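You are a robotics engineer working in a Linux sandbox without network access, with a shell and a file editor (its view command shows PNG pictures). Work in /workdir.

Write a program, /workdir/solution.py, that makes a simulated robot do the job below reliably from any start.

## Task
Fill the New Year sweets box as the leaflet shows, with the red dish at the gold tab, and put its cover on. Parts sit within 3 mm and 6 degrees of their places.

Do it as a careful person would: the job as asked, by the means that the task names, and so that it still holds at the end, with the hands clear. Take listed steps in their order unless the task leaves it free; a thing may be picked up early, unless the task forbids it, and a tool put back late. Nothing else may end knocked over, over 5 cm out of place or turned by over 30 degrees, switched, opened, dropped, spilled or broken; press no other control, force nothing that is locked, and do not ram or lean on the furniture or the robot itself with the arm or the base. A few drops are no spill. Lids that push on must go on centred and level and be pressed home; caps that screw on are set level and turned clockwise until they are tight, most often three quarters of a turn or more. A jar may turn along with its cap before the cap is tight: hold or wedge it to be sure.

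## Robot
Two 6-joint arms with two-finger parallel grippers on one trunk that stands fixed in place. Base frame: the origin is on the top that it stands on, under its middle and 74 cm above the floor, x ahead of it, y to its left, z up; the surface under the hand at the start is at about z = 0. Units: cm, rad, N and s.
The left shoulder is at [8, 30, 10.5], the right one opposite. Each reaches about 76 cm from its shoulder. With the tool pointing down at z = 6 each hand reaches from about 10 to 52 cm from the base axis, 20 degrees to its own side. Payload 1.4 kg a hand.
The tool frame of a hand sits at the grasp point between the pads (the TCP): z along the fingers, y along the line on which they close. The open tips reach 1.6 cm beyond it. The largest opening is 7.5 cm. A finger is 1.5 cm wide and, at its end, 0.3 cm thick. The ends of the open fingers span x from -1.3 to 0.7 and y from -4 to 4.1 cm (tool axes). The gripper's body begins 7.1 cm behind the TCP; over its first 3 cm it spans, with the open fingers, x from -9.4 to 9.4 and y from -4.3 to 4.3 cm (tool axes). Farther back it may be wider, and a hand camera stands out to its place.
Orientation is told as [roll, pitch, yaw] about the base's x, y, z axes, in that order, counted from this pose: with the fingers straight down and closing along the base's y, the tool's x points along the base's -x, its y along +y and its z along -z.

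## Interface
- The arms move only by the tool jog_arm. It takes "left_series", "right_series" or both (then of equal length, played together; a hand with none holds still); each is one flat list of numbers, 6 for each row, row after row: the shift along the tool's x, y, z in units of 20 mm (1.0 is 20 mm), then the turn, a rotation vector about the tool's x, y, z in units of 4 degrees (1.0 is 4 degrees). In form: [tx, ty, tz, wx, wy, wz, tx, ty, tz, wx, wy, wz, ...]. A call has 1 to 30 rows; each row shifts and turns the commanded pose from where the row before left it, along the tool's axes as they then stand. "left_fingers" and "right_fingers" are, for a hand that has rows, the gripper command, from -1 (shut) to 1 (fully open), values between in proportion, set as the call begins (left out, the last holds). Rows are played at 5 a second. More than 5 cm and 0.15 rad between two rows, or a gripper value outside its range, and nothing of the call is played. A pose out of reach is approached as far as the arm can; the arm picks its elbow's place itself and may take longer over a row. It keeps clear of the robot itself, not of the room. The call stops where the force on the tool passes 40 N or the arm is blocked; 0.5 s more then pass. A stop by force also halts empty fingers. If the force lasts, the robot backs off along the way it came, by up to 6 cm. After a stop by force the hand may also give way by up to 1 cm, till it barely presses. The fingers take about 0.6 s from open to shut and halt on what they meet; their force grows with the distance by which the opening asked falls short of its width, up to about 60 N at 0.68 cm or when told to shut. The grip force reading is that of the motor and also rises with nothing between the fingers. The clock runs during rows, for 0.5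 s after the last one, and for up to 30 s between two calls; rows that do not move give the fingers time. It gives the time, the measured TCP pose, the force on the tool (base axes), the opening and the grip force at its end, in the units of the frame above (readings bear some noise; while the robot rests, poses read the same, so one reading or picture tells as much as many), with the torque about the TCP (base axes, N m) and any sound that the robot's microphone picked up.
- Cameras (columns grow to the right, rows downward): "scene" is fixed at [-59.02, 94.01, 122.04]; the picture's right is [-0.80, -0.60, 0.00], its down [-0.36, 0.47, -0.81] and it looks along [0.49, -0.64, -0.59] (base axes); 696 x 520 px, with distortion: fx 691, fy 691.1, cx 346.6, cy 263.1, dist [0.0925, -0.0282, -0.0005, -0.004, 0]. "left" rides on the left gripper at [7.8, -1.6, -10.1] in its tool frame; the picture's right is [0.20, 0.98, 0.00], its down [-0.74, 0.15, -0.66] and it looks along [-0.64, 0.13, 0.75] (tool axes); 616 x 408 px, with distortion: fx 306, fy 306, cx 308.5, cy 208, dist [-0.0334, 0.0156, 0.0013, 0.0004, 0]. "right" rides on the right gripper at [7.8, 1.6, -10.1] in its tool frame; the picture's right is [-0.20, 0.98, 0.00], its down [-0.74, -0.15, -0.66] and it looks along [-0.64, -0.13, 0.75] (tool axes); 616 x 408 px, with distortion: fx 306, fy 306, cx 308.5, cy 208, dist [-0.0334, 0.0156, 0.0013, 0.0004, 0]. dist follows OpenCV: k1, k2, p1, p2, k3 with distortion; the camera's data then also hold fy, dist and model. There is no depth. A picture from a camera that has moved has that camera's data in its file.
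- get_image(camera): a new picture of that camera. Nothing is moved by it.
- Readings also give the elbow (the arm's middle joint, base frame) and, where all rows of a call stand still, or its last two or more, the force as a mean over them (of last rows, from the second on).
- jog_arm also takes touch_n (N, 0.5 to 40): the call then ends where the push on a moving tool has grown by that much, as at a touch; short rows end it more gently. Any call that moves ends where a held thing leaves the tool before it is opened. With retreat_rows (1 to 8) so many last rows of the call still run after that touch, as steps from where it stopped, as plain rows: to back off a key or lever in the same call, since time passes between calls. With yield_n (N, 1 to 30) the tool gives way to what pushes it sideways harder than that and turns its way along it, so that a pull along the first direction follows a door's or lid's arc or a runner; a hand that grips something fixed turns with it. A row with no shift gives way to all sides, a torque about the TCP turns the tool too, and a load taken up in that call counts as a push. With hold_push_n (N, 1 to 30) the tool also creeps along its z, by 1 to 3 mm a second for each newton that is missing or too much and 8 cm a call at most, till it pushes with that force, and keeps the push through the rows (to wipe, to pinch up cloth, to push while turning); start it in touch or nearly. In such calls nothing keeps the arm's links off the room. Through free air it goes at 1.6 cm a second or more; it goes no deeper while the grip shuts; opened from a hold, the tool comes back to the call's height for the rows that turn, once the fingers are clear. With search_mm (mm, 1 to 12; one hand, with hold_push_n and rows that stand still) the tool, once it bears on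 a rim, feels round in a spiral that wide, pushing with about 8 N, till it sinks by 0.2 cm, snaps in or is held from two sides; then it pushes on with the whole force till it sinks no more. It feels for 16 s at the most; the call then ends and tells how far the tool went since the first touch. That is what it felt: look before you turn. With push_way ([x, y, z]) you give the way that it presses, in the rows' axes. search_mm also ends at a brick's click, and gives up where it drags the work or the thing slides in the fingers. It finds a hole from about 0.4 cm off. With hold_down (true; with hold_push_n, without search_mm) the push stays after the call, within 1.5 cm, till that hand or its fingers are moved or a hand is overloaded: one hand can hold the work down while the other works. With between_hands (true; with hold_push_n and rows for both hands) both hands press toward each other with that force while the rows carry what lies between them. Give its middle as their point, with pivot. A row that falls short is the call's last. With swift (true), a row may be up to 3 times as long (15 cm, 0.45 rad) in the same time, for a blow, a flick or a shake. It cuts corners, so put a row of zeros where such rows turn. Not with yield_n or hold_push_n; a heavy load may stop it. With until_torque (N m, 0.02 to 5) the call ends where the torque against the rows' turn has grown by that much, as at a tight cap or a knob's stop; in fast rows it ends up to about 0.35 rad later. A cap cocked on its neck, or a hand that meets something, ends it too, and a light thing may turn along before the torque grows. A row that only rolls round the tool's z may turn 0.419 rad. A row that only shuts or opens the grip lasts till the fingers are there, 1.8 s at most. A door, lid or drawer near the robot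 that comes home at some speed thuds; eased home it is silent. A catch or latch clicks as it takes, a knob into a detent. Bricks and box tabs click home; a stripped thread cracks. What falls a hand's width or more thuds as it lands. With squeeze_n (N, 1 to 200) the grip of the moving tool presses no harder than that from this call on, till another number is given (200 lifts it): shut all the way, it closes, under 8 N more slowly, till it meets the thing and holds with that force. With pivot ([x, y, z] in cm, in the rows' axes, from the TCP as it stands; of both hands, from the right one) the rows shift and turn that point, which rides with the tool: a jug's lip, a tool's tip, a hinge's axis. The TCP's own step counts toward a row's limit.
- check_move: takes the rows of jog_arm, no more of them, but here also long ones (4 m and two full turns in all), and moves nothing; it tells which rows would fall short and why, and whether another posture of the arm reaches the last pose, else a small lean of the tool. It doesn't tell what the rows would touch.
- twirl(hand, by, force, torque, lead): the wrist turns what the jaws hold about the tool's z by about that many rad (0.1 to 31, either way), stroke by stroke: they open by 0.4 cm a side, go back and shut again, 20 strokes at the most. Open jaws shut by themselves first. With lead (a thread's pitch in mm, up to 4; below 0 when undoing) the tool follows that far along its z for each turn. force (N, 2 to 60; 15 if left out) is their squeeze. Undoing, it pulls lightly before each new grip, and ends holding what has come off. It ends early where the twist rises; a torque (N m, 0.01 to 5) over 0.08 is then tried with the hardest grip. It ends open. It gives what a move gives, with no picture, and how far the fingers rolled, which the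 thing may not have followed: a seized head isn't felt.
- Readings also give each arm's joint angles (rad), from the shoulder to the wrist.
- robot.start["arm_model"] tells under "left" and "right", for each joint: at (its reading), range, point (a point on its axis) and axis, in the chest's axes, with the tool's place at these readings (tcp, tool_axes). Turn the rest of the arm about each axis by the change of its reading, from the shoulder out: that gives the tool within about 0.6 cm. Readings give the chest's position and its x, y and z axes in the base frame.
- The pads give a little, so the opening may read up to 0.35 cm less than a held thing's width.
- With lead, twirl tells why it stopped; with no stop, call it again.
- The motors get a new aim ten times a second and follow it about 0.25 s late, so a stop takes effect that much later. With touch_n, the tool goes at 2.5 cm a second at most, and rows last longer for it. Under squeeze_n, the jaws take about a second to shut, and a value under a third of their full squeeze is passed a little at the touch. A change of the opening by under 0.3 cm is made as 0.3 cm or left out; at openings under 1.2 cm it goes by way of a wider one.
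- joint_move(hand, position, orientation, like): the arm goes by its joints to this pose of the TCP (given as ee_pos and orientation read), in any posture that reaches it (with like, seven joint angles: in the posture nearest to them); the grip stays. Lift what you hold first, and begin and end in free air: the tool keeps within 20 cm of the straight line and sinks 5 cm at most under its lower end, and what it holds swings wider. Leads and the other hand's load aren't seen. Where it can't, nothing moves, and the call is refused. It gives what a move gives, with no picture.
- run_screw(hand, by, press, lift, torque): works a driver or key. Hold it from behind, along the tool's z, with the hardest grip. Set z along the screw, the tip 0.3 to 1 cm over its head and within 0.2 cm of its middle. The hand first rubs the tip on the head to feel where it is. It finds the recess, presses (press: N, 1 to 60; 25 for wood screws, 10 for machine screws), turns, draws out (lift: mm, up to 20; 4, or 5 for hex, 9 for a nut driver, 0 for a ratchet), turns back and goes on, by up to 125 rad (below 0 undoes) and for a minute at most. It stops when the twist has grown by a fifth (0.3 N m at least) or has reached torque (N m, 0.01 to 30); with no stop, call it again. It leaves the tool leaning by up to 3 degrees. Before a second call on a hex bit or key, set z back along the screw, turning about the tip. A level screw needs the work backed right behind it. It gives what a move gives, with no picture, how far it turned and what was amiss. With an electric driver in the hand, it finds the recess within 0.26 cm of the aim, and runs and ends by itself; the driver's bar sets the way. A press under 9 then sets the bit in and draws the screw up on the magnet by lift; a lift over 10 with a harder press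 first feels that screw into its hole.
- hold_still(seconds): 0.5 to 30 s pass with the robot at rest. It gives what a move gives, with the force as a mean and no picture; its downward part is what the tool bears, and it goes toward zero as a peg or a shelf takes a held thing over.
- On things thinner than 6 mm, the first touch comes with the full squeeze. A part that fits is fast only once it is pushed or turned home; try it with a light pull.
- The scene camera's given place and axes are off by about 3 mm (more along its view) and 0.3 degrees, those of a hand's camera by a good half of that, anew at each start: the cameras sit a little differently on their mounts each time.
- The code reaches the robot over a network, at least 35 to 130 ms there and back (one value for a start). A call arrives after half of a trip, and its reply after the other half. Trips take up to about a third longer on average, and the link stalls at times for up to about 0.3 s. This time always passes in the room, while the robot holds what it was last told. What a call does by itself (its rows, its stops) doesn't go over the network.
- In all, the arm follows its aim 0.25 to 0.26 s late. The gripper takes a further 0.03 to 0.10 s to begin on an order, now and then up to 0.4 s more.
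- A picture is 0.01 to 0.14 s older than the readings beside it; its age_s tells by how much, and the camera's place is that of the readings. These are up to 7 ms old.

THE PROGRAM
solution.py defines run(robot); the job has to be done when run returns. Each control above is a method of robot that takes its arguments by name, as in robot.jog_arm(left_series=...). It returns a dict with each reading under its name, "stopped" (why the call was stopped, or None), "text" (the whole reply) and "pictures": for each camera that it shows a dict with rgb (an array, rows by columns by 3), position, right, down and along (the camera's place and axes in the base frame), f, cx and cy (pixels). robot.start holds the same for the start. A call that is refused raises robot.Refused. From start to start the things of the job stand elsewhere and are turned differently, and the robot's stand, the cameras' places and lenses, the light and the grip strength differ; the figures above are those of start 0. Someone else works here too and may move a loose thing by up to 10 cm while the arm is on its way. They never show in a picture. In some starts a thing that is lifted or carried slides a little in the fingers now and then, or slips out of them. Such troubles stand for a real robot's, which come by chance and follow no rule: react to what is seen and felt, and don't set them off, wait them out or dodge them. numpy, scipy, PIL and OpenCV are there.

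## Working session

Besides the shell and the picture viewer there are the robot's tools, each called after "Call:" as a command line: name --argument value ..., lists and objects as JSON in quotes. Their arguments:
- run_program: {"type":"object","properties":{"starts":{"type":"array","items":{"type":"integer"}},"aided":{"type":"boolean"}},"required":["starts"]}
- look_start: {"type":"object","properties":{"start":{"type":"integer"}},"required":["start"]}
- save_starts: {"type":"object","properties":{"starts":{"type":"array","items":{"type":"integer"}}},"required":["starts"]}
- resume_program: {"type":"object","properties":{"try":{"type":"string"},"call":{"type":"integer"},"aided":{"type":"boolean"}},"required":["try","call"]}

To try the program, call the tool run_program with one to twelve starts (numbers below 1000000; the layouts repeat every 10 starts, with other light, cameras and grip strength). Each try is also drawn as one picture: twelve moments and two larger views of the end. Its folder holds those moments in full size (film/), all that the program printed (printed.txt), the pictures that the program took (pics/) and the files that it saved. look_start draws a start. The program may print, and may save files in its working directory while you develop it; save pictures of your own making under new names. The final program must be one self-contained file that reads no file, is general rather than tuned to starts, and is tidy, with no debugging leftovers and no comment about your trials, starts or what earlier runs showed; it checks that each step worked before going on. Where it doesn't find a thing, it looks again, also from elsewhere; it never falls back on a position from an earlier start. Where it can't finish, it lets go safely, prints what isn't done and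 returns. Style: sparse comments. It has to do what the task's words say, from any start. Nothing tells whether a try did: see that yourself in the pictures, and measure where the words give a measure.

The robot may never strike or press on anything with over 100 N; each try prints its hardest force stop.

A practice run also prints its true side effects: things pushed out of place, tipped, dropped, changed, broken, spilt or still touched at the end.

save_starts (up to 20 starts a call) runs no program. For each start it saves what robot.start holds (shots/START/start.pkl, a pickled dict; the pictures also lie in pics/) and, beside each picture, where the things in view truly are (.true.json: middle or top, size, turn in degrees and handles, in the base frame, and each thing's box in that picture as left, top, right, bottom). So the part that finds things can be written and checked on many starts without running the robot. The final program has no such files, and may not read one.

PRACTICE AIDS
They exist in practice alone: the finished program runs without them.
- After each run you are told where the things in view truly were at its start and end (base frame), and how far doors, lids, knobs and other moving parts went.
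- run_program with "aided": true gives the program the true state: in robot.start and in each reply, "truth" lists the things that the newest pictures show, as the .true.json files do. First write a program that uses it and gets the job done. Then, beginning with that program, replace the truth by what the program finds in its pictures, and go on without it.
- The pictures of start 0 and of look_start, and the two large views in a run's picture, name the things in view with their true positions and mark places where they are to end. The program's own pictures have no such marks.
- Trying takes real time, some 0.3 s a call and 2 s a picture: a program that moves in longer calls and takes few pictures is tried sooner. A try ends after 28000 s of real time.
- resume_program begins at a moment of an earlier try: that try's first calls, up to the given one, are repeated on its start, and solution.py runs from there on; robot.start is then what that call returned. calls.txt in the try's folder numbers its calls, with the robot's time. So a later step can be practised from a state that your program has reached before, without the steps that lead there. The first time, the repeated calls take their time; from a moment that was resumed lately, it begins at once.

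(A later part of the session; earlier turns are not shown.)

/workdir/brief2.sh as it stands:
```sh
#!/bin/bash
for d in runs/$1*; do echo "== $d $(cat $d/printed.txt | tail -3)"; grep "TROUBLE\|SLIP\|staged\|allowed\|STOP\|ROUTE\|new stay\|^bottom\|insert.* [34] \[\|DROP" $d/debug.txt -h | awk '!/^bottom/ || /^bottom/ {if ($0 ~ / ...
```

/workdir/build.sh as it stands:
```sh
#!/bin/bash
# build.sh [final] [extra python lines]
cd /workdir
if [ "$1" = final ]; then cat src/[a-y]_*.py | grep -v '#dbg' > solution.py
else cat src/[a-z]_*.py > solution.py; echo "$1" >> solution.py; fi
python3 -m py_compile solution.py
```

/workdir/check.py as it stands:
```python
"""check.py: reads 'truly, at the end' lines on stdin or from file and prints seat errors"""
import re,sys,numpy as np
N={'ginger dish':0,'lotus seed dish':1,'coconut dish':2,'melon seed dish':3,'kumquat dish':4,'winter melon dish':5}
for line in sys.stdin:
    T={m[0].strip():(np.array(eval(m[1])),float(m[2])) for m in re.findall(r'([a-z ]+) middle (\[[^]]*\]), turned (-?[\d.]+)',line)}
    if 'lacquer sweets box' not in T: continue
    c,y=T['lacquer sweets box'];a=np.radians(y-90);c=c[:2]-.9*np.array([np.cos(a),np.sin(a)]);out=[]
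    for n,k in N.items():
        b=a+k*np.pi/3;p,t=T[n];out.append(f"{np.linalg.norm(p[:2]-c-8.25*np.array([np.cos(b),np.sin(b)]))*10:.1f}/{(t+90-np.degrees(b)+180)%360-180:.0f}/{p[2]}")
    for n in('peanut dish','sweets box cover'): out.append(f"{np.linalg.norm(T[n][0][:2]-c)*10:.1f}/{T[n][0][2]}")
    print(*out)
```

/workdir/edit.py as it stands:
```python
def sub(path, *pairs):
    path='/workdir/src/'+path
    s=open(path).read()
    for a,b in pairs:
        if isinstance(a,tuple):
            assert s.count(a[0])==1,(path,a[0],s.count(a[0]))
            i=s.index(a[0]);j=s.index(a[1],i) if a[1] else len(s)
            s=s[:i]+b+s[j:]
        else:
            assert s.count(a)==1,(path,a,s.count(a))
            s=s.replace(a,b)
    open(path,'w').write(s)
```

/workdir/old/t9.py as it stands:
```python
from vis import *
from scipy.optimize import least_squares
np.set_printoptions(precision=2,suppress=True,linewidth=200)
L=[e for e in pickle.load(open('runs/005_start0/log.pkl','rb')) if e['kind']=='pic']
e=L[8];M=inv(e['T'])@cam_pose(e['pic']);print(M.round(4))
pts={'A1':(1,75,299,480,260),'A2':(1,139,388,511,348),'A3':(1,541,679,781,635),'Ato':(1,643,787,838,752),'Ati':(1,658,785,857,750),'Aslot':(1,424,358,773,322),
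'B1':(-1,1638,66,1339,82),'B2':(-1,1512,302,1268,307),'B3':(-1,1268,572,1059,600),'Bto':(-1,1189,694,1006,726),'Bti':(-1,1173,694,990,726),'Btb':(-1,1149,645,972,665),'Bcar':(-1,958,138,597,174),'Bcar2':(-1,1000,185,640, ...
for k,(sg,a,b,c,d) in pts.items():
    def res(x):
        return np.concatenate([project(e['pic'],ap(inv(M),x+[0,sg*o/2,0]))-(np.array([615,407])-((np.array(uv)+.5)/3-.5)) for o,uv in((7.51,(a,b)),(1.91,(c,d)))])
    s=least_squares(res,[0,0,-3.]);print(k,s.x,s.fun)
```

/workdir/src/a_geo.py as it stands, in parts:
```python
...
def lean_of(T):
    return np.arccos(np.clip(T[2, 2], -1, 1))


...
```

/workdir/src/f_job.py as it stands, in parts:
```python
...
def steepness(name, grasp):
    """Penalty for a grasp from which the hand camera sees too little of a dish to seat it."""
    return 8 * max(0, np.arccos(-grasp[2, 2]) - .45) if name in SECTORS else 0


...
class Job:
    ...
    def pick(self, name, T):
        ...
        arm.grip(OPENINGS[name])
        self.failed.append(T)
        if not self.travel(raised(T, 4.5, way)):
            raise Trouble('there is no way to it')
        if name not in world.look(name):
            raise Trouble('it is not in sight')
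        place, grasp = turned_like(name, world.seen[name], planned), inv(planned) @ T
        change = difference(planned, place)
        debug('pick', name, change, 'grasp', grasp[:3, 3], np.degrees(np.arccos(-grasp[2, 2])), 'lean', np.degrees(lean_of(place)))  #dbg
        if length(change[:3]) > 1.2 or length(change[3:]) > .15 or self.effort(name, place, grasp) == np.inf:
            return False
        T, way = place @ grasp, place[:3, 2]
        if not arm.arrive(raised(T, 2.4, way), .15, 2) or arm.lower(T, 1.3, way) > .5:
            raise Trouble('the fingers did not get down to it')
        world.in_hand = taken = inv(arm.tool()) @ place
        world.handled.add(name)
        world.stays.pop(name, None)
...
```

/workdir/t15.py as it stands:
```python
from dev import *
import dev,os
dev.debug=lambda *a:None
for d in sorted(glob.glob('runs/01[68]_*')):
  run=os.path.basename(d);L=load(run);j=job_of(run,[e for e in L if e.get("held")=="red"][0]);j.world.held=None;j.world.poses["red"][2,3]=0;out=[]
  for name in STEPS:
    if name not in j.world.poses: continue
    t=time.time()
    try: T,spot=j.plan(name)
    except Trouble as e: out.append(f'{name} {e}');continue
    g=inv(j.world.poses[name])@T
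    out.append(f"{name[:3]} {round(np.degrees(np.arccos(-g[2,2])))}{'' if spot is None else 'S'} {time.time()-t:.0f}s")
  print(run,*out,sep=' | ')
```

```bash
cd /workdir; python3 - <<'E'
from edit import sub
sub('f_job.py',
 ("8 * max(0, np.arccos(-grasp[2, 2]) - .45)","8 * max(0, lean_of(-grasp) - .45)"),
 ("np.degrees(np.arccos(-grasp[2, 2])), 'lean'","np.degrees(lean_of(-grasp)), 'lean'"))
E
sed -i 's/np.arccos(-g\[2,2\])/lean_of(-g)/' t15.py; ./build.sh; cat dev.py; time python3 t15.py
```

```text
import pickle,json,glob,time,sys
from mont import mont
for f in sorted(glob.glob('/workdir/src/[a-y]_*.py')): exec(compile(open(f).read(),f,'exec'))
np.set_printoptions(precision=2,suppress=True,linewidth=220)
NAME={'ginger dish':'red','lotus seed dish':'green','coconut dish':'blue','melon seed dish':'yellow','kumquat dish':'white','winter melon dish':'pink','peanut dish':'purple','lacquer sweets box':'box','sweets box cover':'cover'}
def truth_poses(things):
    if isinstance(things,dict): things=things['things']
    out={}
    for o in things:
        n=NAME.get(o['name'])
        if n: out[n]=upright(o['centre'][0],o['centre'][1],np.radians(o['yaw']+(-90 if n=='box' else 90)),o['foot_top_z'][0])
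        if n=='box': out[n]=out[n]@pose([-.9,0,0])
    return out
def shot(s): return pickle.load(open(f'/workdir/shots/{s}/start.pkl','rb')),truth_poses(json.load(open(f'/workdir/shots/{s}/pics/000_scene.true.json')))
def draw(view,fits,s=2,flip=True,shade=True):
    rgb=view.picture['rgb']
    if shade: rgb=(rgb*(.6+.4*view.free[...,None])+(1-view.free[...,None])*[0,0,50]).clip(0,255).astype(np.uint8)
    im=cv2.resize(np.ascontiguousarray(rgb[...,::-1]),None,fx=s,fy=s,interpolation=cv2.INTER_CUBIC)
    for f in fits:
        if not hasattr(f,'edges'): continue
        uv=(view.pixels(apply(f.pose,f.edges['point']))+.5)*s-.5
        for p,g in zip(uv,f.agreeing): cv2.circle(im,tuple(int(x) for x in np.round(p*8)),8,(0,255,0) if g else (255,0,255),-1,cv2.LINE_AA,3)
    return np.ascontiguousarray(im[::-1,::-1]) if flip else im
def reading_pose(r,side):
    o=r[side+'_orientation'];return pose(r[side+'_ee_pos'],about_z(o[2])@rotation([0,o[1],0])@rotation([o[0],0,0])@FINGERS_DOWN)
def debug(*a): print(*a)
def log_view(*a): pass
def load(run):
    d=glob.glob(f'/workdir/runs/{run}*')[0] if not run.startswith('/') else run;L=[]
    with open(d+'/log.pkl','rb') as f:
        while True:
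            try: e=pickle.load(f)
            except EOFError: break
            e['picture']['rgb']=cv2.imdecode(e.pop('jpg'),1);L.append(e)
    return L
def view_of(e):
    v=View(e['picture'],e['camera'])
    if e['q'] is not None:
        v.free[-82:]=0
        for side in(1,-1):
            S=apply(inv(e['mount']),finger_sections(e['opening'],side))
            for a,b,m in zip(S,S[1:],(4,7,10)): v.blank(np.vstack([a,b]),m)
    return v
class FakeRobot:
    def __init__(s,start): s.start=start
    def check_move(s,**k): return 'every row is in reach'
def job_of(run,e):
    st=int(run.split('start')[1]);R=FakeRobot(shot(st%20 if st<20 else st%10)[0]);j=Job(R);w=j.world
    j.arm.offsets,j.arm.shift=e['cal'][:6],e['cal'][6:9];j.arm.q=j.arm.aim=e['q'];j.arm.opening=e['opening']
    w.given_mount=e['mount'];w.poses=dict(e['poses']);w.sure=set(e['sure']);w.held=e['held'];w.in_hand=e['in_hand'];w.in_box=dict(e['in_box']);w.pictures=e['n']
    w.stays={n:Stay(T) for n,T in w.poses.items() if abs(T[2,3])<.3 and n!=w.held};w.history=list(w.stays.values())
    w.oriented=True;w.handled=set(w.poses)-set(w.stays);w.leaflet=e.get('leaflet',upright(56,-27,0))
    return j
016_start20 | red 0 0s | blu 0 0s | gre 10 0s | pin 0 0s | whi 0 0s | yel 28S 2s | pur 20 0s | cov 28 0s
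016_start22 | red 10 0s | blu 0 0s | gre 20 0s | pin 0 0s | whi 0 0s | yel 50S 1s | pur 20 0s | cov 28 0s
016_start24 | red 0 0s | blu 0 0s | gre 0 0s | pin 0 0s | whi 0 0s | yel 36S 2s | pur 20 0s | cov 36 0s
016_start26 | red 10 0s | blu 0 0s | gre 10 0s | pin 0 0s | whi 0 0s | yel 43S 2s | pur 20 0s | cov 43 0s
016_start27 | red 14 0s | blu 0 0s | gre 0 0s | pin 0 0s | whi 0 0s | yel 10 0s | pur 20 0s | cov 28 0s
018_start28 | red 0 0s | blu 0 0s | gre 20 0s | pin 0 0s | whi 10 0s | yel 20 0s | pur 20 0s | cov 43 0s
018_start29 | red 0 0s | blu 0 0s | gre 10 0s | pin 0 0s | whi 0 0s | yel 20 0s | pur 20 0s | cov 36 0s
018_start30 | red 0 0s | blu 0 0s | gre 10 0s | pin 0 0s | whi 0 0s | yel 28S 2s | pur 20 0s | cov 28 0s
018_start31 | red 0 0s | blu 0 0s | gre 0 0s | pin 0 0s | whi 0 0s | yel 36S 2s | pur 28 0s | cov 50 0s
018_start32 | red 0 0s | blu 0 0s | gre 20 0s | pin 0 0s | whi 0 0s | yel 50S 1s | pur 20 0s | cov 28 0s
018_start33 | red 10 0s | blu 0 0s | gre 0 0s | pin 0 0s | whi 0 0s | yel 36S 2s | pur 20 0s | cov 36 0s
018_start34 | red 0 0s | blu 0 0s | gre 0 0s | pin 0 0s | whi 0 0s | yel 36S 2s | pur 20 0s | cov 36 0s
018_start35 | red 0 0s | blu 0 0s | gre 0 0s | pin 0 0s | whi 0 0s | yel 36S 2s | pur 20 0s | cov 36 0s
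real	0m45.143s
user	0m45.016s
sys	0m0.200s
```

Call:
run_program --starts '[29,30,31,33,34,36,37,38]'

```text
start 29: the program ran to its end; ended at 403 s after 304 calls; force stops 0; side effects: none; picture: runs/019_start29/film.png
truly, at the start (base frame, cm): lacquer sweets box middle [27.5, -21.4, 1.5], turned -89.0 degrees; ginger dish middle [30.6, -63.4, 1.6], turned -85.0 degrees; lotus seed dish middle [46.8, -45.7, 1.6], turned 81.0 degrees; coconut dish middle [17.7, -43.2, 1.6], turned 30.0 degrees; melon seed dish middle [44.5, -60.6, 1.6], turned -176.0 degrees; kumquat dish middle [12.8, -64.8, 1.6], turned -23.0 degrees; winter melon dish middle [33.4, -46.3, 1.6], turned -89.0 degrees; peanut dish middle [49.1, -15.3, 2.5], turned -83.0 degrees; sweets box cover middle [36.7, 12.7, 4.2], turned -175.0 degrees
truly, at the end (base frame, cm): lacquer sweets box middle [27.5, -21.4, 1.5], turned -89.0 degrees; ginger dish middle [20.1, -21.7, 2.6], turned 91.0 degrees; lotus seed dish middle [24.3, -28.6, 2.6], turned 151.0 degrees; coconut dish middle [32.6, -28.5, 2.6], turned -149.0 degrees; melon seed dish middle [36.7, -21.2, 2.6], turned -88.0 degrees; kumquat dish middle [32.4, -14.2, 2.6], turned -28.0 degrees; winter melon dish middle [24.1, -14.4, 2.6], turned 31.0 degrees; peanut dish middle [28.4, -21.4, 3.5], turned -86.0 degrees; sweets box cover middle [28.3, -21.4, 5.2], turned 151.0 degrees; leaflet middle [66.0, -19.7, 13.3], turned -90.0 degrees

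start 30: the program ran to its end; ended at 462 s after 346 calls; force stops 0; side effects: none; picture: runs/019_start30/film.png
truly, at the start (base frame, cm): lacquer sweets box middle [29.0, -21.0, 1.5], turned -87.0 degrees; ginger dish middle [29.8, -64.0, 1.6], turned -102.0 degrees; lotus seed dish middle [47.0, -45.7, 1.6], turned 178.0 degrees; coconut dish middle [17.7, -42.3, 1.6], turned -175.0 degrees; melon seed dish middle [46.6, -62.1, 1.6], turned 4.0 degrees; kumquat dish middle [4.6, -59.8, 1.6], turned -125.0 degrees; winter melon dish middle [33.2, -43.4, 1.6], turned -106.0 degrees; peanut dish middle [50.0, -9.0, 2.5], turned -89.0 degrees; sweets box cover middle [28.5, 11.9, 4.2], turned -177.0 degrees
truly, at the end (base frame, cm): lacquer sweets box middle [29.0, -21.0, 1.5], turned -87.0 degrees; ginger dish middle [21.7, -21.4, 2.6], turned 93.0 degrees; lotus seed dish middle [26.2, -28.4, 2.6], turned 153.0 degrees; coconut dish middle [34.4, -28.0, 2.6], turned -148.0 degrees; melon seed dish middle [38.3, -20.6, 2.6], turned -87.0 degrees; kumquat dish middle [33.6, -13.6, 2.6], turned -27.0 degrees; winter melon dish middle [25.4, -14.1, 2.6], turned 33.0 degrees; peanut dish middle [29.9, -21.0, 3.5], turned -98.0 degrees; sweets box cover middle [29.9, -21.0, 5.2], turned 146.0 degrees; leaflet middle [65.2, -28.0, 13.3], turned -90.0 degrees

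start 31: the program ran to its end; ended at 455 s after 345 calls; force stops 0; side effects: none; picture: runs/019_start31/film.png
truly, at the start (base frame, cm): lacquer sweets box middle [26.9, -24.2, 1.5], turned -92.0 degrees; ginger dish middle [30.6, -61.7, 1.6], turned -86.0 degrees; lotus seed dish middle [45.1, -50.0, 1.6], turned -109.0 degrees; coconut dish middle [20.7, -46.0, 1.6], turned -95.0 degrees; melon seed dish middle [48.2, -69.8, 1.6], turned 66.0 degrees; kumquat dish middle [14.1, -59.9, 1.6], turned 5.0 degrees; winter melon dish middle [31.1, -45.8, 1.6], turned -91.0 degrees; peanut dish middle [48.8, -4.1, 2.5], turned -74.0 degrees; sweets box cover middle [42.0, 17.3, 4.2], turned -6.0 degrees
truly, at the end (base frame, cm): lacquer sweets box middle [27.0, -24.2, 1.5], turned -92.0 degrees; ginger dish middle [19.5, -24.1, 2.6], turned 89.0 degrees; lotus seed dish middle [23.5, -31.3, 2.6], turned 149.0 degrees; coconut dish middle [31.7, -31.5, 2.6], turned -151.0 degrees; melon seed dish middle [36.1, -24.5, 2.6], turned -91.0 degrees; kumquat dish middle [32.1, -17.2, 2.6], turned -31.0 degrees; winter melon dish middle [23.8, -17.0, 2.6], turned 29.0 degrees; peanut dish middle [27.7, -24.2, 3.5], turned -96.0 degrees; sweets box cover middle [28.0, -24.2, 5.2], turned -21.0 degrees; leaflet middle [65.9, -26.4, 13.3], turned -92.0 degrees

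start 33: the program ran to its end; ended at 468 s after 341 calls; force stops 0; side effects: none; picture: runs/019_start33/film.png
truly, at the start (base frame, cm): lacquer sweets box middle [29.1, -21.5, 1.5], turned -88.0 degrees; ginger dish middle [31.1, -72.0, 1.6], turned 84.0 degrees; lotus seed dish middle [45.9, -47.5, 1.6], turned -104.0 degrees; coconut dish middle [10.6, -46.8, 1.6], turned 34.0 degrees; melon seed dish middle [60.5, -60.1, 1.6], turned 11.0 degrees; kumquat dish middle [8.1, -65.8, 1.6], turned 144.0 degrees; winter melon dish middle [31.4, -52.1, 1.6], turned -83.0 degrees; peanut dish middle [49.9, -10.9, 2.5], turned -87.0 degrees; sweets box cover middle [36.0, 12.7, 4.2], turned 72.0 degrees; leaflet middle [65.7, -26.6, 13.3], turned -90.0 degrees
truly, at the end (base frame, cm): lacquer sweets box middle [29.1, -21.5, 1.5], turned -88.0 degrees; ginger dish middle [21.8, -21.9, 2.6], turned 92.0 degrees; lotus seed dish middle [26.1, -28.8, 2.6], turned 153.0 degrees; coconut dish middle [34.5, -28.6, 2.6], turned -148.0 degrees; melon seed dish middle [38.2, -21.2, 2.6], turned -88.0 degrees; kumquat dish middle [33.9, -14.3, 2.6], turned -28.0 degrees; winter melon dish middle [25.7, -14.5, 2.6], turned 32.0 degrees; peanut dish middle [30.0, -21.6, 3.5], turned -96.0 degrees; sweets box cover middle [30.1, -21.6, 5.2], turned 41.0 degrees; leaflet middle [65.7, -26.6, 13.3], turned -90.0 degrees

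start 34: the program ran to its end; ended at 391 s after 301 calls; force stops 0; side effects: none; picture: runs/019_start34/film.png
truly, at the start (base frame, cm): lacquer sweets box middle [29.7, -23.9, 1.5], turned -178.0 degrees; ginger dish middle [30.3, -64.0, 1.6], turned -89.0 degrees; lotus seed dish middle [46.0, -49.6, 1.6], turned -109.0 degrees; coconut dish middle [17.8, -52.4, 1.6], turned 11.0 degrees; melon seed dish middle [50.6, -64.3, 1.6], turned -156.0 degrees; kumquat dish middle [14.7, -64.8, 1.6], turned -152.0 degrees; winter melon dish middle [34.5, -50.7, 1.6], turned -88.0 degrees; peanut dish middle [50.3, -14.0, 2.5], turned -86.0 degrees; sweets box cover middle [39.3, 10.4, 4.2], turned -71.0 degrees
truly, at the end (base frame, cm): lacquer sweets box middle [29.7, -23.9, 1.5], turned -178.0 degrees; ginger dish middle [29.4, -16.7, 2.6], turned 2.0 degrees; lotus seed dish middle [22.5, -21.0, 2.6], turned 62.0 degrees; coconut dish middle [22.6, -29.2, 2.6], turned 122.0 degrees; melon seed dish middle [30.1, -33.2, 2.6], turned -178.0 degrees; kumquat dish middle [37.1, -28.8, 2.6], turned -118.0 degrees; winter melon dish middle [36.8, -20.5, 2.6], turned -57.0 degrees; peanut dish middle [29.7, -24.9, 3.5], turned -90.0 degrees; sweets box cover middle [29.6, -24.9, 5.2], turned -108.0 degrees; leaflet middle [66.2, -28.8, 13.3], turned -90.0 degrees

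start 36: the program ran to its end; ended at 543 s after 373 calls; force stops 0; side effects: none; picture: runs/019_start36/film.png
truly, at the start (base frame, cm): lacquer sweets box middle [27.9, -20.6, 1.5], turned -84.0 degrees; ginger dish middle [26.9, -67.1, 1.6], turned 134.0 degrees; lotus seed dish middle [44.9, -49.2, 1.6], turned 70.0 degrees; coconut dish middle [10.6, -47.2, 1.6], turned 38.0 degrees; melon seed dish middle [57.7, -63.8, 1.6], turned -33.0 degrees; kumquat dish middle [6.2, -61.8, 1.6], turned -177.0 degrees; winter melon dish middle [31.8, -52.0, 1.6], turned -89.0 degrees; peanut dish middle [49.5, -12.2, 2.5], turned -82.0 degrees; sweets box cover middle [38.4, 16.2, 4.2], turned 102.0 degrees
truly, at the end (base frame, cm): lacquer sweets box middle [27.8, -20.6, 1.5], turned -84.0 degrees; ginger dish middle [20.5, -21.3, 2.6], turned 97.0 degrees; lotus seed dish middle [25.5, -28.2, 2.6], turned 157.0 degrees; coconut dish middle [33.7, -27.2, 2.6], turned -143.0 degrees; melon seed dish middle [36.9, -19.5, 2.6], turned -83.0 degrees; kumquat dish middle [31.9, -13.0, 2.6], turned -23.0 degrees; winter melon dish middle [23.8, -13.9, 2.6], turned 36.0 degrees; peanut dish middle [28.7, -20.5, 3.5], turned -84.0 degrees; sweets box cover middle [28.8, -20.6, 5.2], turned 67.0 degrees; leaflet middle [65.9, -23.3, 13.3], turned -91.0 degrees

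start 37: the program ran to its end; ended at 415 s after 328 calls; force stops 0; side effects: none; picture: runs/019_start37/film.png
truly, at the start (base frame, cm): lacquer sweets box middle [30.3, -24.3, 1.5], turned -91.0 degrees; ginger dish middle [22.9, -74.8, 1.6], turned -14.0 degrees; lotus seed dish middle [45.2, -47.2, 1.6], turned -91.0 degrees; coconut dish middle [20.3, -46.0, 1.6], turned -99.0 degrees; melon seed dish middle [41.5, -64.5, 1.6], turned -88.0 degrees; kumquat dish middle [11.4, -60.4, 1.6], turned -19.0 degrees; winter melon dish middle [31.0, -50.1, 1.6], turned -91.0 degrees; peanut dish middle [50.3, -12.8, 2.5], turned -93.0 degrees; sweets box cover middle [38.3, 9.4, 4.2], turned -82.0 degrees
truly, at the end (base frame, cm): lacquer sweets box middle [30.3, -24.3, 1.5], turned -91.0 degrees; ginger dish middle [22.9, -24.2, 2.6], turned 89.0 degrees; lotus seed dish middle [26.8, -31.4, 2.6], turned 149.0 degrees; coconut dish middle [35.1, -31.6, 2.6], turned -151.0 degrees; melon seed dish middle [39.4, -24.6, 2.6], turned -91.0 degrees; kumquat dish middle [35.4, -17.2, 2.6], turned -31.0 degrees; winter melon dish middle [27.2, -17.2, 2.6], turned 29.0 degrees; peanut dish middle [31.1, -24.3, 3.5], turned -102.0 degrees; sweets box cover middle [31.1, -24.4, 5.2], turned -125.0 degrees; leaflet middle [66.0, -23.6, 13.3], turned -90.0 degrees

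start 38: the program ran to its end; ended at 580 s after 416 calls; force stops 0; side effects: none; picture: runs/019_start38/film.png
truly, at the start (base frame, cm): lacquer sweets box middle [26.1, -22.7, 1.5], turned 179.0 degrees; ginger dish middle [28.9, -63.1, 1.6], turned -75.0 degrees; lotus seed dish middle [48.7, -45.9, 1.6], turned 72.0 degrees; coconut dish middle [15.6, -48.3, 1.6], turned -98.0 degrees; melon seed dish middle [44.2, -65.6, 1.6], turned 77.0 degrees; kumquat dish middle [11.2, -67.9, 1.6], turned 42.0 degrees; winter melon dish middle [30.7, -45.6, 1.6], turned -68.0 degrees; peanut dish middle [49.5, -14.1, 2.5], turned -92.0 degrees; sweets box cover middle [41.9, 15.9, 4.2], turned -117.0 degrees; leaflet middle [65.7, -26.3, 13.3], turned -90.0 degrees
truly, at the end (base frame, cm): lacquer sweets box middle [26.1, -22.8, 1.5], turned 179.0 degrees; ginger dish middle [26.3, -15.5, 2.6], turned -1.0 degrees; lotus seed dish middle [19.1, -19.5, 2.6], turned 59.0 degrees; coconut dish middle [18.9, -27.7, 2.6], turned 119.0 degrees; melon seed dish middle [26.0, -32.0, 2.6], turned 180.0 degrees; kumquat dish middle [33.2, -28.0, 2.6], turned -121.0 degrees; winter melon dish middle [33.3, -19.5, 2.6], turned -61.0 degrees; peanut dish middle [26.1, -23.8, 3.5], turned -98.0 degrees; sweets box cover middle [26.2, -23.6, 5.2], turned -119.0 degrees; leaflet middle [65.7, -26.3, 13.3], turned -90.0 degrees; folded pink t-shirt middle [25.3, 90.7, 5.2], turned -90.0 degrees; folded white t-shirt middle [26.0, 90.7, 3.1], turned -89.0 degrees; folded blue t-shirt middle [24.7, 91.3, 1.0], turned -91.0 degrees
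```

```bash
cd /workdir; ls runs/019_start29; ./brief2.sh 019; python3 check.py <<'E'
lacquer sweets box middle [27.5, -21.4, 1.5], turned -89.0 degrees; ginger dish middle [20.1, -21.7, 2.6], turned 91.0 degrees; lotus seed dish middle [24.3, -28.6, 2.6], turned 151.0 degrees; coconut dish middle [32.6, -28.5, 2.6], turned -149.0 degrees; melon seed dish middle [36.7, -21.2, 2.6], turned -88.0 degrees; kumquat dish middle [32.4, -14.2, 2.6], turned -28.0 degrees; winter melon dish middle [24.1, -14.4, 2.6], turned 31.0 degrees; peanut dish middle [28.4, -21.4, 3.5], turned -86.0 degrees; sweets box cover middle [28.3, -21.4, 5.2], turned 151.0 degrees
lacquer sweets box middle [29.0, -21.0, 1.5], turned -87.0 degrees; ginger dish middle [21.7, -21.4, 2.6], turned 93.0 degrees; lotus seed dish middle [26.2, -28.4, 2.6], turned 153.0 degrees; coconut dish middle [34.4, -28.0, 2.6], turned -148.0 degrees; melon seed dish middle [38.3, -20.6, 2.6], turned -87.0 degrees; kumquat dish middle [33.6, -13.6, 2.6], turned -27.0 degrees; winter melon dish middle [25.4, -14.1, 2.6], turned 33.0 degrees; peanut dish middle [29.9, -21.0, 3.5], turned -98.0 degrees; sweets box cover middle [29.9, -21.0, 5.2], turned 146.0 degrees
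lacquer sweets box middle [27.0, -24.2, 1.5], turned -92.0 degrees; ginger dish middle [19.5, -24.1, 2.6], turned 89.0 degrees; lotus seed dish middle [23.5, -31.3, 2.6], turned 149.0 degrees; coconut dish middle [31.7, -31.5, 2.6], turned -151.0 degrees; melon seed dish middle [36.1, -24.5, 2.6], turned -91.0 degrees; kumquat dish middle [32.1, -17.2, 2.6], turned -31.0 degrees; winter melon dish middle [23.8, -17.0, 2.6], turned 29.0 degrees; peanut dish middle [27.7, -24.2, 3.5], turned -96.0 degrees; sweets box cover middle [28.0, -24.2, 5.2], turned -21.0 degrees
lacquer sweets box middle [29.1, -21.5, 1.5], turned -88.0 degrees; ginger dish middle [21.8, -21.9, 2.6], turned 92.0 degrees; lotus seed dish middle [26.1, -28.8, 2.6], turned 153.0 degrees; coconut dish middle [34.5, -28.6, 2.6], turned -148.0 degrees; melon seed dish middle [38.2, -21.2, 2.6], turned -88.0 degrees; kumquat dish middle [33.9, -14.3, 2.6], turned -28.0 degrees; winter melon dish middle [25.7, -14.5, 2.6], turned 32.0 degrees; peanut dish middle [30.0, -21.6, 3.5], turned -96.0 degrees; sweets box cover middle [30.1, -21.6, 5.2], turned 41.0 degrees
lacquer sweets box middle [29.7, -23.9, 1.5], turned -178.0 degrees; ginger dish middle [29.4, -16.7, 2.6], turned 2.0 degrees; lotus seed dish middle [22.5, -21.0, 2.6], turned 62.0 degrees; coconut dish middle [22.6, -29.2, 2.6], turned 122.0 degrees; melon seed dish middle [30.1, -33.2, 2.6], turned -178.0 degrees; kumquat dish middle [37.1, -28.8, 2.6], turned -118.0 degrees; winter melon dish middle [36.8, -20.5, 2.6], turned -57.0 degrees; peanut dish middle [29.7, -24.9, 3.5], turned -90.0 degrees; sweets box cover middle [29.6, -24.9, 5.2], turned -108.0 degrees
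lacquer sweets box middle [27.8, -20.6, 1.5], turned -84.0 degrees; ginger dish middle [20.5, -21.3, 2.6], turned 97.0 degrees; lotus seed dish middle [25.5, -28.2, 2.6], turned 157.0 degrees; coconut dish middle [33.7, -27.2, 2.6], turned -143.0 degrees; melon seed dish middle [36.9, -19.5, 2.6], turned -83.0 degrees; kumquat dish middle [31.9, -13.0, 2.6], turned -23.0 degrees; winter melon dish middle [23.8, -13.9, 2.6], turned 36.0 degrees; peanut dish middle [28.7, -20.5, 3.5], turned -84.0 degrees; sweets box cover middle [28.8, -20.6, 5.2], turned 67.0 degrees
lacquer sweets box middle [30.3, -24.3, 1.5], turned -91.0 degrees; ginger dish middle [22.9, -24.2, 2.6], turned 89.0 degrees; lotus seed dish middle [26.8, -31.4, 2.6], turned 149.0 degrees; coconut dish middle [35.1, -31.6, 2.6], turned -151.0 degrees; melon seed dish middle [39.4, -24.6, 2.6], turned -91.0 degrees; kumquat dish middle [35.4, -17.2, 2.6], turned -31.0 degrees; winter melon dish middle [27.2, -17.2, 2.6], turned 29.0 degrees; peanut dish middle [31.1, -24.3, 3.5], turned -102.0 degrees; sweets box cover middle [31.1, -24.4, 5.2], turned -125.0 degrees
lacquer sweets box middle [26.1, -22.8, 1.5], turned 179.0 degrees; ginger dish middle [26.3, -15.5, 2.6], turned -1.0 degrees; lotus seed dish middle [19.1, -19.5, 2.6], turned 59.0 degrees; coconut dish middle [18.9, -27.7, 2.6], turned 119.0 degrees; melon seed dish middle [26.0, -32.0, 2.6], turned 180.0 degrees; kumquat dish middle [33.2, -28.0, 2.6], turned -121.0 degrees; winter melon dish middle [33.3, -19.5, 2.6], turned -61.0 degrees; peanut dish middle [26.1, -23.8, 3.5], turned -98.0 degrees; sweets box cover middle [26.2, -23.6, 5.2], turned -119.0 degrees
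E
```

```text
calls.txt
debug.txt
film
film.png
log.pkl
pics
printed.txt
solution.py
state_blue.pkl
state_cover.pkl
state_green.pkl
state_pink.pkl
state_purple.pkl
state_red.pkl
state_white.pkl
state_yellow.pkl
== runs/019_start29 
  new stay purple 6.28
== runs/019_start30 
TROUBLE red it has slid in the fingers
  staged 5.19
== runs/019_start31 
insert 2.65 3 [-1.6   1.26 17.8 ] [-0.11 -0.07  0.51] 0.27
insert 2.65 4 [-0.39 -1.43 15.69] [-0.24  0.44 -0.15] 0.27
  new stay pink 5.7
  staged 6.47
  not allowed 2.74 [40.99 18.71  8.02] [ 26.59 -23.19   9.08]
bottom [2.67 2.41 3.77] [ 0.73 -1.41  0.  ]
== runs/019_start33 
  staged 7.26
  new stay cover 7.97
== runs/019_start34 
  staged 5.5
  new stay yellow 7.23
== runs/019_start36 
STOP stopped in row 7 (right hand): the held thing left the tool; the commanded pose is now the measured one [] [ 43.46 -45.6    9.42] 0.0
SLIPPED green it has slipped out of the fingers
STOP stopped in row 8 (right hand): the held thing left the tool; the commanded pose is now the measured one [] [ 47.95 -50.31  10.3 ] 0.0
SLIPPED green it has slipped out of the fingers
  staged 6.06
== runs/019_start37 
  new stay red 5.98
insert 2.65 3 [ 1.17 -0.41 17.3 ] [ 0.26 -0.28 -0.27] 0.26
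== runs/019_start38 
  new stay white 2.31
STOP stopped in row 9 (right hand): the held thing left the tool; the commanded pose is now the measured one [] [ 11.24 -48.87  10.6 ] 0.0
SLIPPED blue it has slipped out of the fingers
  new stay white 6.05
TROUBLE white it does not show in the hand
TROUBLE white it does not show in the hand
  staged 5.8
insert 2.65 3 [-0.49 -0.56 15.8 ] [0.08 0.02 0.35] 0.26
  not allowed 3.08 [41.38 15.15  8.08] [ 25.11 -24.73   9.14]
insert 3.5 3 [ 0.15 -2.24 24.85] [-0.68 -0.61  0.  ] 2.53
insert 3.5 4 [-0.08  0.46 25.91] [0.79 0.74 0.  ] 2.53
1.8/0/2.6 1.0/0/2.6 0.7/0/2.6 0.7/1/2.6 0.3/1/2.6 1.0/0/2.6 0.2/3.5 1.0/5.2
0.4/0/2.6 1.1/0/2.6 1.3/-1/2.6 1.8/0/2.6 0.4/0/2.6 0.7/0/2.6 0.5/3.5 0.5/5.2
2.2/1/2.6 0.8/1/2.6 0.7/1/2.6 0.5/1/2.6 1.7/1/2.6 2.3/1/2.6 2.0/3.5 1.1/5.2
1.5/0/2.6 0.5/1/2.6 1.9/0/2.6 0.5/0/2.6 1.2/0/2.6 0.8/0/2.6 1.3/3.5 1.7/5.2
1.5/0/2.6 0.9/0/2.6 1.4/0/2.6 1.8/0/2.6 1.5/0/2.6 1.0/1/2.6 1.1/3.5 1.7/5.2
0.7/1/2.6 2.2/1/2.6 1.6/1/2.6 1.4/1/2.6 1.5/1/2.6 0.8/-0/2.6 0.1/3.5 1.4/5.2
0.6/0/2.6 1.5/0/2.6 1.2/0/2.6 1.5/0/2.6 0.7/0/2.6 1.0/0/2.6 1.0/3.5 1.3/5.2
0.9/0/2.6 1.0/0/2.6 0.3/0/2.6 0.8/1/2.6 0.7/0/2.6 2.0/0/2.6 1.0/3.5 1.5/5.2
```

View /workdir/runs/019_start38/film.png

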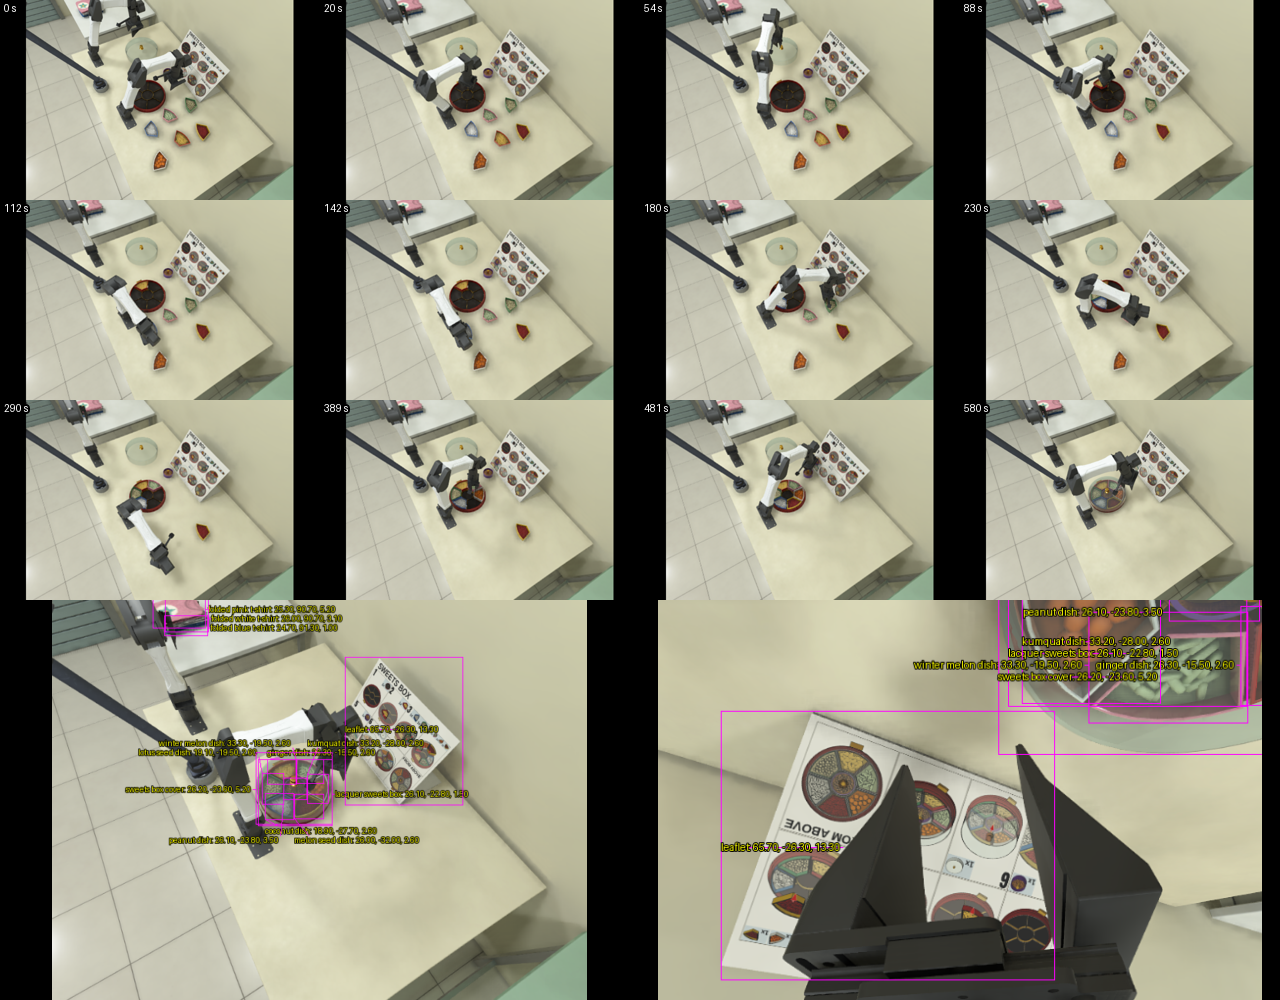

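```bash
cd /workdir; cat show.py t9.py t13.py
```

```text
"""show.py run idx... : draws logged views with their fits"""
from dev import *
run=sys.argv[1];L=load(run);ims=[]
for i in map(int,sys.argv[2:]):
    e=L[i];v=view_of(e)
    fits=[]
    for n,(P,q,c,x) in e['fits'].items():
        loc=inv(v.camera)
        others=[(SHAPES[o],loc@T) for o,T in e['poses'].items() if o!=n and o in e['sure']]
        inside={o:t for o,t in e['in_box'].items() if n=='box' and o!='cover'};others=[(SHAPES[o],loc@T) for o,T in e['poses'].items() if o!=n and o in e['sure'] and o not in inside];f=Fit(v,[(SHAPES[n],SHAPES[n].edges,pose())]+[(SHAPES[o],SHAPES[o].rim,t) for o,t in inside.items()],P,others,(.01,.01,.01,.001,.001,.001),.1);fits.append(f)
    im=draw(v,fits,s=1.5 if e['q'] is not None else 1.2,flip=e['q'] is not None)
    for n,(P,q,c,x) in e['fits'].items():
        p=v.pixels(P[:3,3])*1.5;p=(np.array(im.shape[1::-1])-p).clip(20,[im.shape[1]-80,im.shape[0]-10])
        cv2.putText(im,f'{n} {q:.2f}',tuple(int(t) for t in p),0,.55,(255,255,0),2)
    cv2.putText(im,str(i),(5,25),0,.8,(0,255,255),2)
    c=np.zeros((624,924,3),np.uint8);c[:im.shape[0],:im.shape[1]]=im[:624,:924];ims.append(c)
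while len(ims)%2 and len(ims)>1: ims.append(ims[0]*0)
cv2.imwrite('/tmp/a.png',np.vstack([np.hstack(ims[i:i+2]) for i in range(0,len(ims),2)]))
"""t9.py run:idx:name ... refits from the logged pose"""
from dev import *
ims=[];C={}
for a in sys.argv[1:]:
    run,i,*names=a.split(':');i=int(i)
    if run not in C: C[run]=load(run)
    e=C[run][i];j=job_of(run,e);w=j.world;v=view_of(e)
    if e['held']=='cover' or 'u' in names: v.unveil()
    fits=[]
    for n in names:
        if n=='u': continue
        f=w.fit(v,n,w.poses[n],(1,1,.4,.03,.03,.15),.7);fits.append(f)
        T=v.camera@f.pose
        print(a,n,round(f.quality,2),round(f.count),T[:3,3],np.degrees(lean_of(T)),{c:(int(f.agreeing[f.edges['colour']==c].sum()),int((f.edges['colour']==c).sum())) for c in set(f.edges['colour'])})
    im=draw(v,fits,s=1.5);cv2.putText(im,a,(5,25),0,.8,(0,255,255),2);ims.append(im)
while len(ims)%2 and len(ims)>1: ims.append(ims[0]*0)
cv2.imwrite('/tmp/a.png',np.vstack([np.hstack(ims[i:i+2]) for i in range(0,len(ims),2)]))
from dev import *
ims=[];C={}
for a in sys.argv[1:]:
    run,i,n=a.split(':');i=int(i)
    if run not in C: C[run]=load(run)
    e=C[run][i];j=job_of(run,e);w=j.world;v=view_of(e)
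    f=w.fit(v,n,w.poses[n],(.3,.3,.3,.04,.04,.04),.4);print(a,f.quality,table_colour(v.picture['rgb']))
    px=v.pixels(apply(f.pose,f.edges['point']));c=np.clip(np.median(px,0).astype(int),[170,120],[616-170,408-120])
    s=2.6;im=draw(v,[f],s=s,flip=False,shade=False);m=cv2.cvtColor(cv2.resize((v.map(n)*255).astype(np.uint8),None,fx=s,fy=s),cv2.COLOR_GRAY2BGR)
    y,x=int((c[1]-120)*s),int((c[0]-170)*s)
    ims.append(np.hstack([t[y:y+620,x:x+880][::-1,::-1] for t in (im,m)]))
cv2.imwrite('/tmp/a.png',np.vstack(ims))
```

```bash
cd /workdir; grep -v "^  arrive\|^  lower" runs/019_start38/debug.txt | sed -n '/STATE white/,/STATE yellow/p' | cut -c1-220; echo; grep -v "^  arrive\|^  lower" runs/019_start36/debug.txt | sed -n '/STATE green/,/STATE pink/p' | cut -c1-220
```

```text
STATE white clock 262.1 pictures 42
plan white 113 direct 2.5
  sought white ['0.02/3', '0.27/26', '0.79/87', '0.79/87', '0.23/25']
  new stay white 6.05
LOOK 43 t 268.4 tcp [ 13.06 -71.69   7.53] white:0.79/87
pick white [ 3.16 -5.14  0.44  0.01 -0.   -0.15] grasp [-3.6  -0.1   3.25] 0.0 lean 0.57
plan white 131 direct 1.85
LOOK 44 t 271.5 tcp [ 13.99 -66.45   7.21] white:0.72/93
pick white [-0.09 -0.21  0.36  0.01 -0.01  0.  ] grasp [-3.6  -0.1   3.25] 0.0 lean 0.49
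gripped 0.26 55.7 [0.7, 0.4, 2.8] [ 0.68 -0.56  1.3 ]
  follow white ['0.38/42', '0.37/41', '0.36/40']
LOOK 45 t 280.6 tcp [ 14.55 -66.63   9.85] 
  follow white ['0.37/41', '0.37/41', '0.36/40']
LOOK 46 t 280.6 tcp [ 14.55 -66.63   9.85] 
TROUBLE white it does not show in the hand
  follow white ['0.41/46', '0.42/46', '0.43/47']
LOOK 47 t 284.3 tcp [ 14.52 -65.6   10.34] white:0.41/46
LOOK 48 t 294.9 tcp [ 14.65 -65.18   7.96] white:0.73/93
LOOK 49 t 298.6 tcp [ 11.85 -59.95  13.82] white:0.95/124
  as seated red 0.85/58 0.89/59
  as seated green 0.91/118 0.91/123
  as seated blue 0.92/71 0.90/66
  as seated pink 0.88/115 0.89/116
seated? red [-0.5  -0.53  0.07] [-0.06 -0.   -0.06]
seated? green [-0.65  0.04 -0.13] [ 0.   -0.01  0.26]
seated? blue [ 0.18  0.43 -0.04] [ 0.01  0.   -0.39]
seated? pink [ 0.99  0.38 -0.12] [-0.05  0.07  0.15]
LOOK 50 t 304.0 tcp [ 20.74 -21.18  19.8 ] box:0.87/463 red:0.85/58 green:0.91/118 blue:0.92/71 pink:0.88/115
inspected set()
plan white 131 direct 1.82
LOOK 51 t 309.8 tcp [ 14.65 -65.22   7.51] white:0.69/89
pick white [-0.01  0.01  0.29  0.01 -0.   -0.01] grasp [-3.6  -0.1   3.25] 0.0 lean 0.4
gripped 0.26 56.2 [-0.7, -0.6, 3.7] [-0.02 -0.38  0.82]
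  follow white ['0.36/40', '0.34/38', '0.34/38']
LOOK 52 t 319.0 tcp [ 14.58 -65.46   9.79] 
  follow white ['0.36/41', '0.35/39', '0.37/41']
LOOK 53 t 319.0 tcp [ 14.58 -65.46   9.79] 
TROUBLE white it does not show in the hand
  follow white ['0.37/41', '0.38/42', '0.38/42']
LOOK 54 t 322.7 tcp [ 14.46 -65.41  10.22] 
LOOK 55 t 332.6 tcp [ 14.43 -64.97   7.98] white:0.73/94
LOOK 56 t 336.5 tcp [ 11.58 -59.68  13.8 ] white:0.95/123
  as seated red 0.85/59 0.85/58
  as seated green 0.92/114 0.93/120
  as seated blue 0.86/64 0.91/71
  as seated pink 0.88/117 0.87/116
seated? red [-0.53 -0.49  0.08] [-0.07 -0.01 -0.07]
seated? green [-0.49  0.03 -0.09] [-0.01  0.01  0.17]
seated? blue [ 0.37  0.27 -0.01] [ 0.01 -0.01 -0.58]
seated? pink [ 0.84  0.2  -0.07] [-0.07  0.04  0.14]
LOOK 57 t 341.8 tcp [ 20.7  -20.99  19.89] box:0.85/456 red:0.85/59 green:0.92/114 blue:0.86/64 pink:0.88/117
inspected set()
plan white 133 direct 1.82
LOOK 58 t 347.5 tcp [ 13.98 -64.92   7.62] white:0.76/99
pick white [-0.02  0.01  0.26  0.01 -0.   -0.01] grasp [-3.6  -0.1   3.25] 0.0 lean 0.4
gripped 0.26 56.2 [-0.2, 0.4, 3.5] [-0.21  0.72  0.65]
  follow white ['0.45/49', '0.41/46', '0.40/45']
LOOK 59 t 358.1 tcp [ 14.21 -65.12   9.82] white:0.45/49
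in hand [0.9  0.54 1.13] [ 1.46  0.26 -0.25] 0.26
  follow white ['0.92/101']
LOOK 60 t 369.3 tcp [ 29.62 -26.93  10.44] white:0.92/101 box:0.77/280
  follow white ['0.92/101']
LOOK 61 t 374.1 tcp [ 29.57 -27.01   7.73] white:0.92/101 box:0.78/258
insert 4.7 0 [-1.73  0.21 35.7 ] [0.02 0.25 0.53] 0.26
  follow white ['0.92/100']
LOOK 62 t 375.9 tcp [ 29.7  -27.13   7.98] white:0.92/100 box:0.79/266
insert 4.7 1 [ 0.17 -0.47 38.71] [ 0.05 -0.29  0.11] 0.26
  follow white ['0.91/99']
LOOK 63 t 379.2 tcp [ 29.86 -27.09   5.89] white:0.91/99 box:0.77/241
insert 2.65 0 [ 1.57  0.23 17.53] [ 0.14 -0.08 -0.03] 0.26
  follow white ['0.91/99']
LOOK 64 t 381.0 tcp [ 29.73 -27.01   5.81] white:0.91/99 box:0.78/243
insert 2.65 1 [ 0.08  0.19 16.73] [-0.  -0.  -0.2] 0.26
  follow white ['0.86/80']
LOOK 65 t 385.2 tcp [ 29.78 -27.04   4.18] white:0.86/80 box:0.68/184
bottom [ 0.38 -0.05  1.48] [-0.18 -0.19 -0.04]
  as seated white 0.89/99 0.89/99
seated? white [ 1.44  0.37 -0.19] [-0.04  0.12  0.06]
LOOK 66 t 389.5 tcp [ 29.41 -27.08   8.44] box:0.75/237 white:0.89/99
STATE yellow clock 389.5 pictures 66

STATE green clock 163.1 pictures 27
plan green 87 direct 3.83
LOOK 31 t 173.9 tcp [ 43.5  -45.43   8.25] green:0.60/79 pink:0.84/39
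pick green [ 0.02  0.01 -0.07 -0.    0.   -0.01] grasp [ 3.19 -2.95  3.9 ] 0.0 lean 0.14
gripped 0.26 60.0 [0.5, 0.6, 1.8] [-1.04 -0.21  1.06]
STOP stopped in row 7 (right hand): the held thing left the tool; the commanded pose is now the measured one [] [ 43.46 -45.6    9.42] 0.0
SLIPPED green it has slipped out of the fingers
  sought green ['0.01/2', '0.67/116', '0.24/40', '0.15/27', '0.07/11', '0.66/114', '0.67/115', '0.67/116', '0.29/42', '0.30/45', '0.25/41', '0.68/117', '0.26/37']
LOOK 32 t 190.3 tcp [ 41.23 -47.41  14.22] green:0.68/117 pink:0.70/52
  as seated red 0.90/121 0.89/120
  as seated blue 0.94/138 0.92/137
seated? red [ 0.04 -0.37  0.03] [-0.07  0.02  0.34]
seated? blue [ 0.88  0.02 -0.06] [0.03 0.05 0.86]
LOOK 33 t 196.9 tcp [ 23.75 -27.6   18.69] box:0.87/428 red:0.90/121 blue:0.94/138 purple:0.60/81
inspected set()
plan green 97 direct 3.39
LOOK 34 t 212.0 tcp [ 48.2  -49.75   7.84] green:0.73/95 yellow:0.79/73 pink:0.64/69
pick green [ 0.08  0.15 -0.05  0.   -0.   -0.02] grasp [-3.6  -0.1   3.25] 0.0 lean 0.08
gripped 0.26 59.8 [1.0, -0.7, 0.5] [-0.04 -1.26  0.16]
STOP stopped in row 8 (right hand): the held thing left the tool; the commanded pose is now the measured one [] [ 47.95 -50.31  10.3 ] 0.0
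SLIPPED green it has slipped out of the fingers
  sought green ['0.04/6', '0.61/107', '0.23/33', '0.16/28', '0.15/17', '0.62/107', '0.61/106', '0.27/38', '0.61/106', '0.61/106', '0.21/35', '0.62/108', '0.22/37']
LOOK 35 t 226.8 tcp [ 40.88 -46.77  13.74] green:0.62/108 pink:0.69/56
  as seated red 0.90/121 0.92/122
  as seated blue 0.95/140 0.95/140
seated? red [-0.01 -0.58 -0.06] [-0.04 -0.    0.47]
seated? blue [ 0.66  0.13 -0.1 ] [0.02 0.05 0.82]
LOOK 36 t 233.2 tcp [ 23.77 -27.63  18.59] box:0.85/415 red:0.90/121 blue:0.95/140 purple:0.59/81
inspected set()
plan green 119 direct 2.36
LOOK 37 t 248.1 tcp [ 46.8  -49.23   7.81] green:0.71/92 yellow:0.78/60 pink:0.64/64
pick green [ 0.08  0.18 -0.04  0.   -0.   -0.02] grasp [-3.6  -0.1   3.25] 0.0 lean 0.13
gripped 0.26 60.2 [-0.9, 0.6, 0.1] [-0.32  0.08  0.48]
  follow green ['0.68/74']
LOOK 38 t 259.9 tcp [ 46.69 -49.59  10.91] green:0.68/74 yellow:0.79/75
in hand [-0.51 -0.19  1.18] [ 0.76  0.65 -0.11] 0.26
  follow green ['0.76/82']
LOOK 39 t 265.5 tcp [ 27.97 -24.87  10.67] green:0.76/82 box:0.81/193 pink:0.58/80 purple:0.63/65
  follow green ['0.82/89']
LOOK 40 t 268.9 tcp [ 27.53 -24.83   7.69] green:0.82/89 box:0.75/166 pink:0.68/61 purple:0.68/49
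insert 4.7 0 [-0.99 -0.67 36.26] [ 0.11 -0.04  0.23] 0.26
  follow green ['0.78/76']
LOOK 41 t 272.2 tcp [ 27.52 -25.01   5.79] green:0.78/76 box:0.71/145 purple:0.81/41
insert 2.65 0 [ 0.15 -0.3  17.67] [-0.26 -0.26 -0.04] 0.26
  follow green ['0.79/71']
LOOK 42 t 276.4 tcp [ 27.6  -25.05   4.21] green:0.79/71 box:0.64/120
bottom [0.25 0.3  1.46] [-0.25  0.33  0.1 ]
  as seated green 0.80/90 0.79/89
seated? green [1.27 1.03 0.35] [ 0.03 -0.01  0.24]
LOOK 43 t 280.6 tcp [ 27.33 -25.19   8.53] box:0.73/160 green:0.80/90 pink:0.70/76 purple:0.63/44
STATE pink clock 280.6 pictures 40
```

```bash
cd /workdir; python3 t13.py 019_start38:45:white 019_start36:35:green
```

```text
019_start38:45:white 0.37646001796945183 [191.86 181.   149.83]
019_start36:35:green 0.6180875576036866 [215.5 201.  167.5]
```

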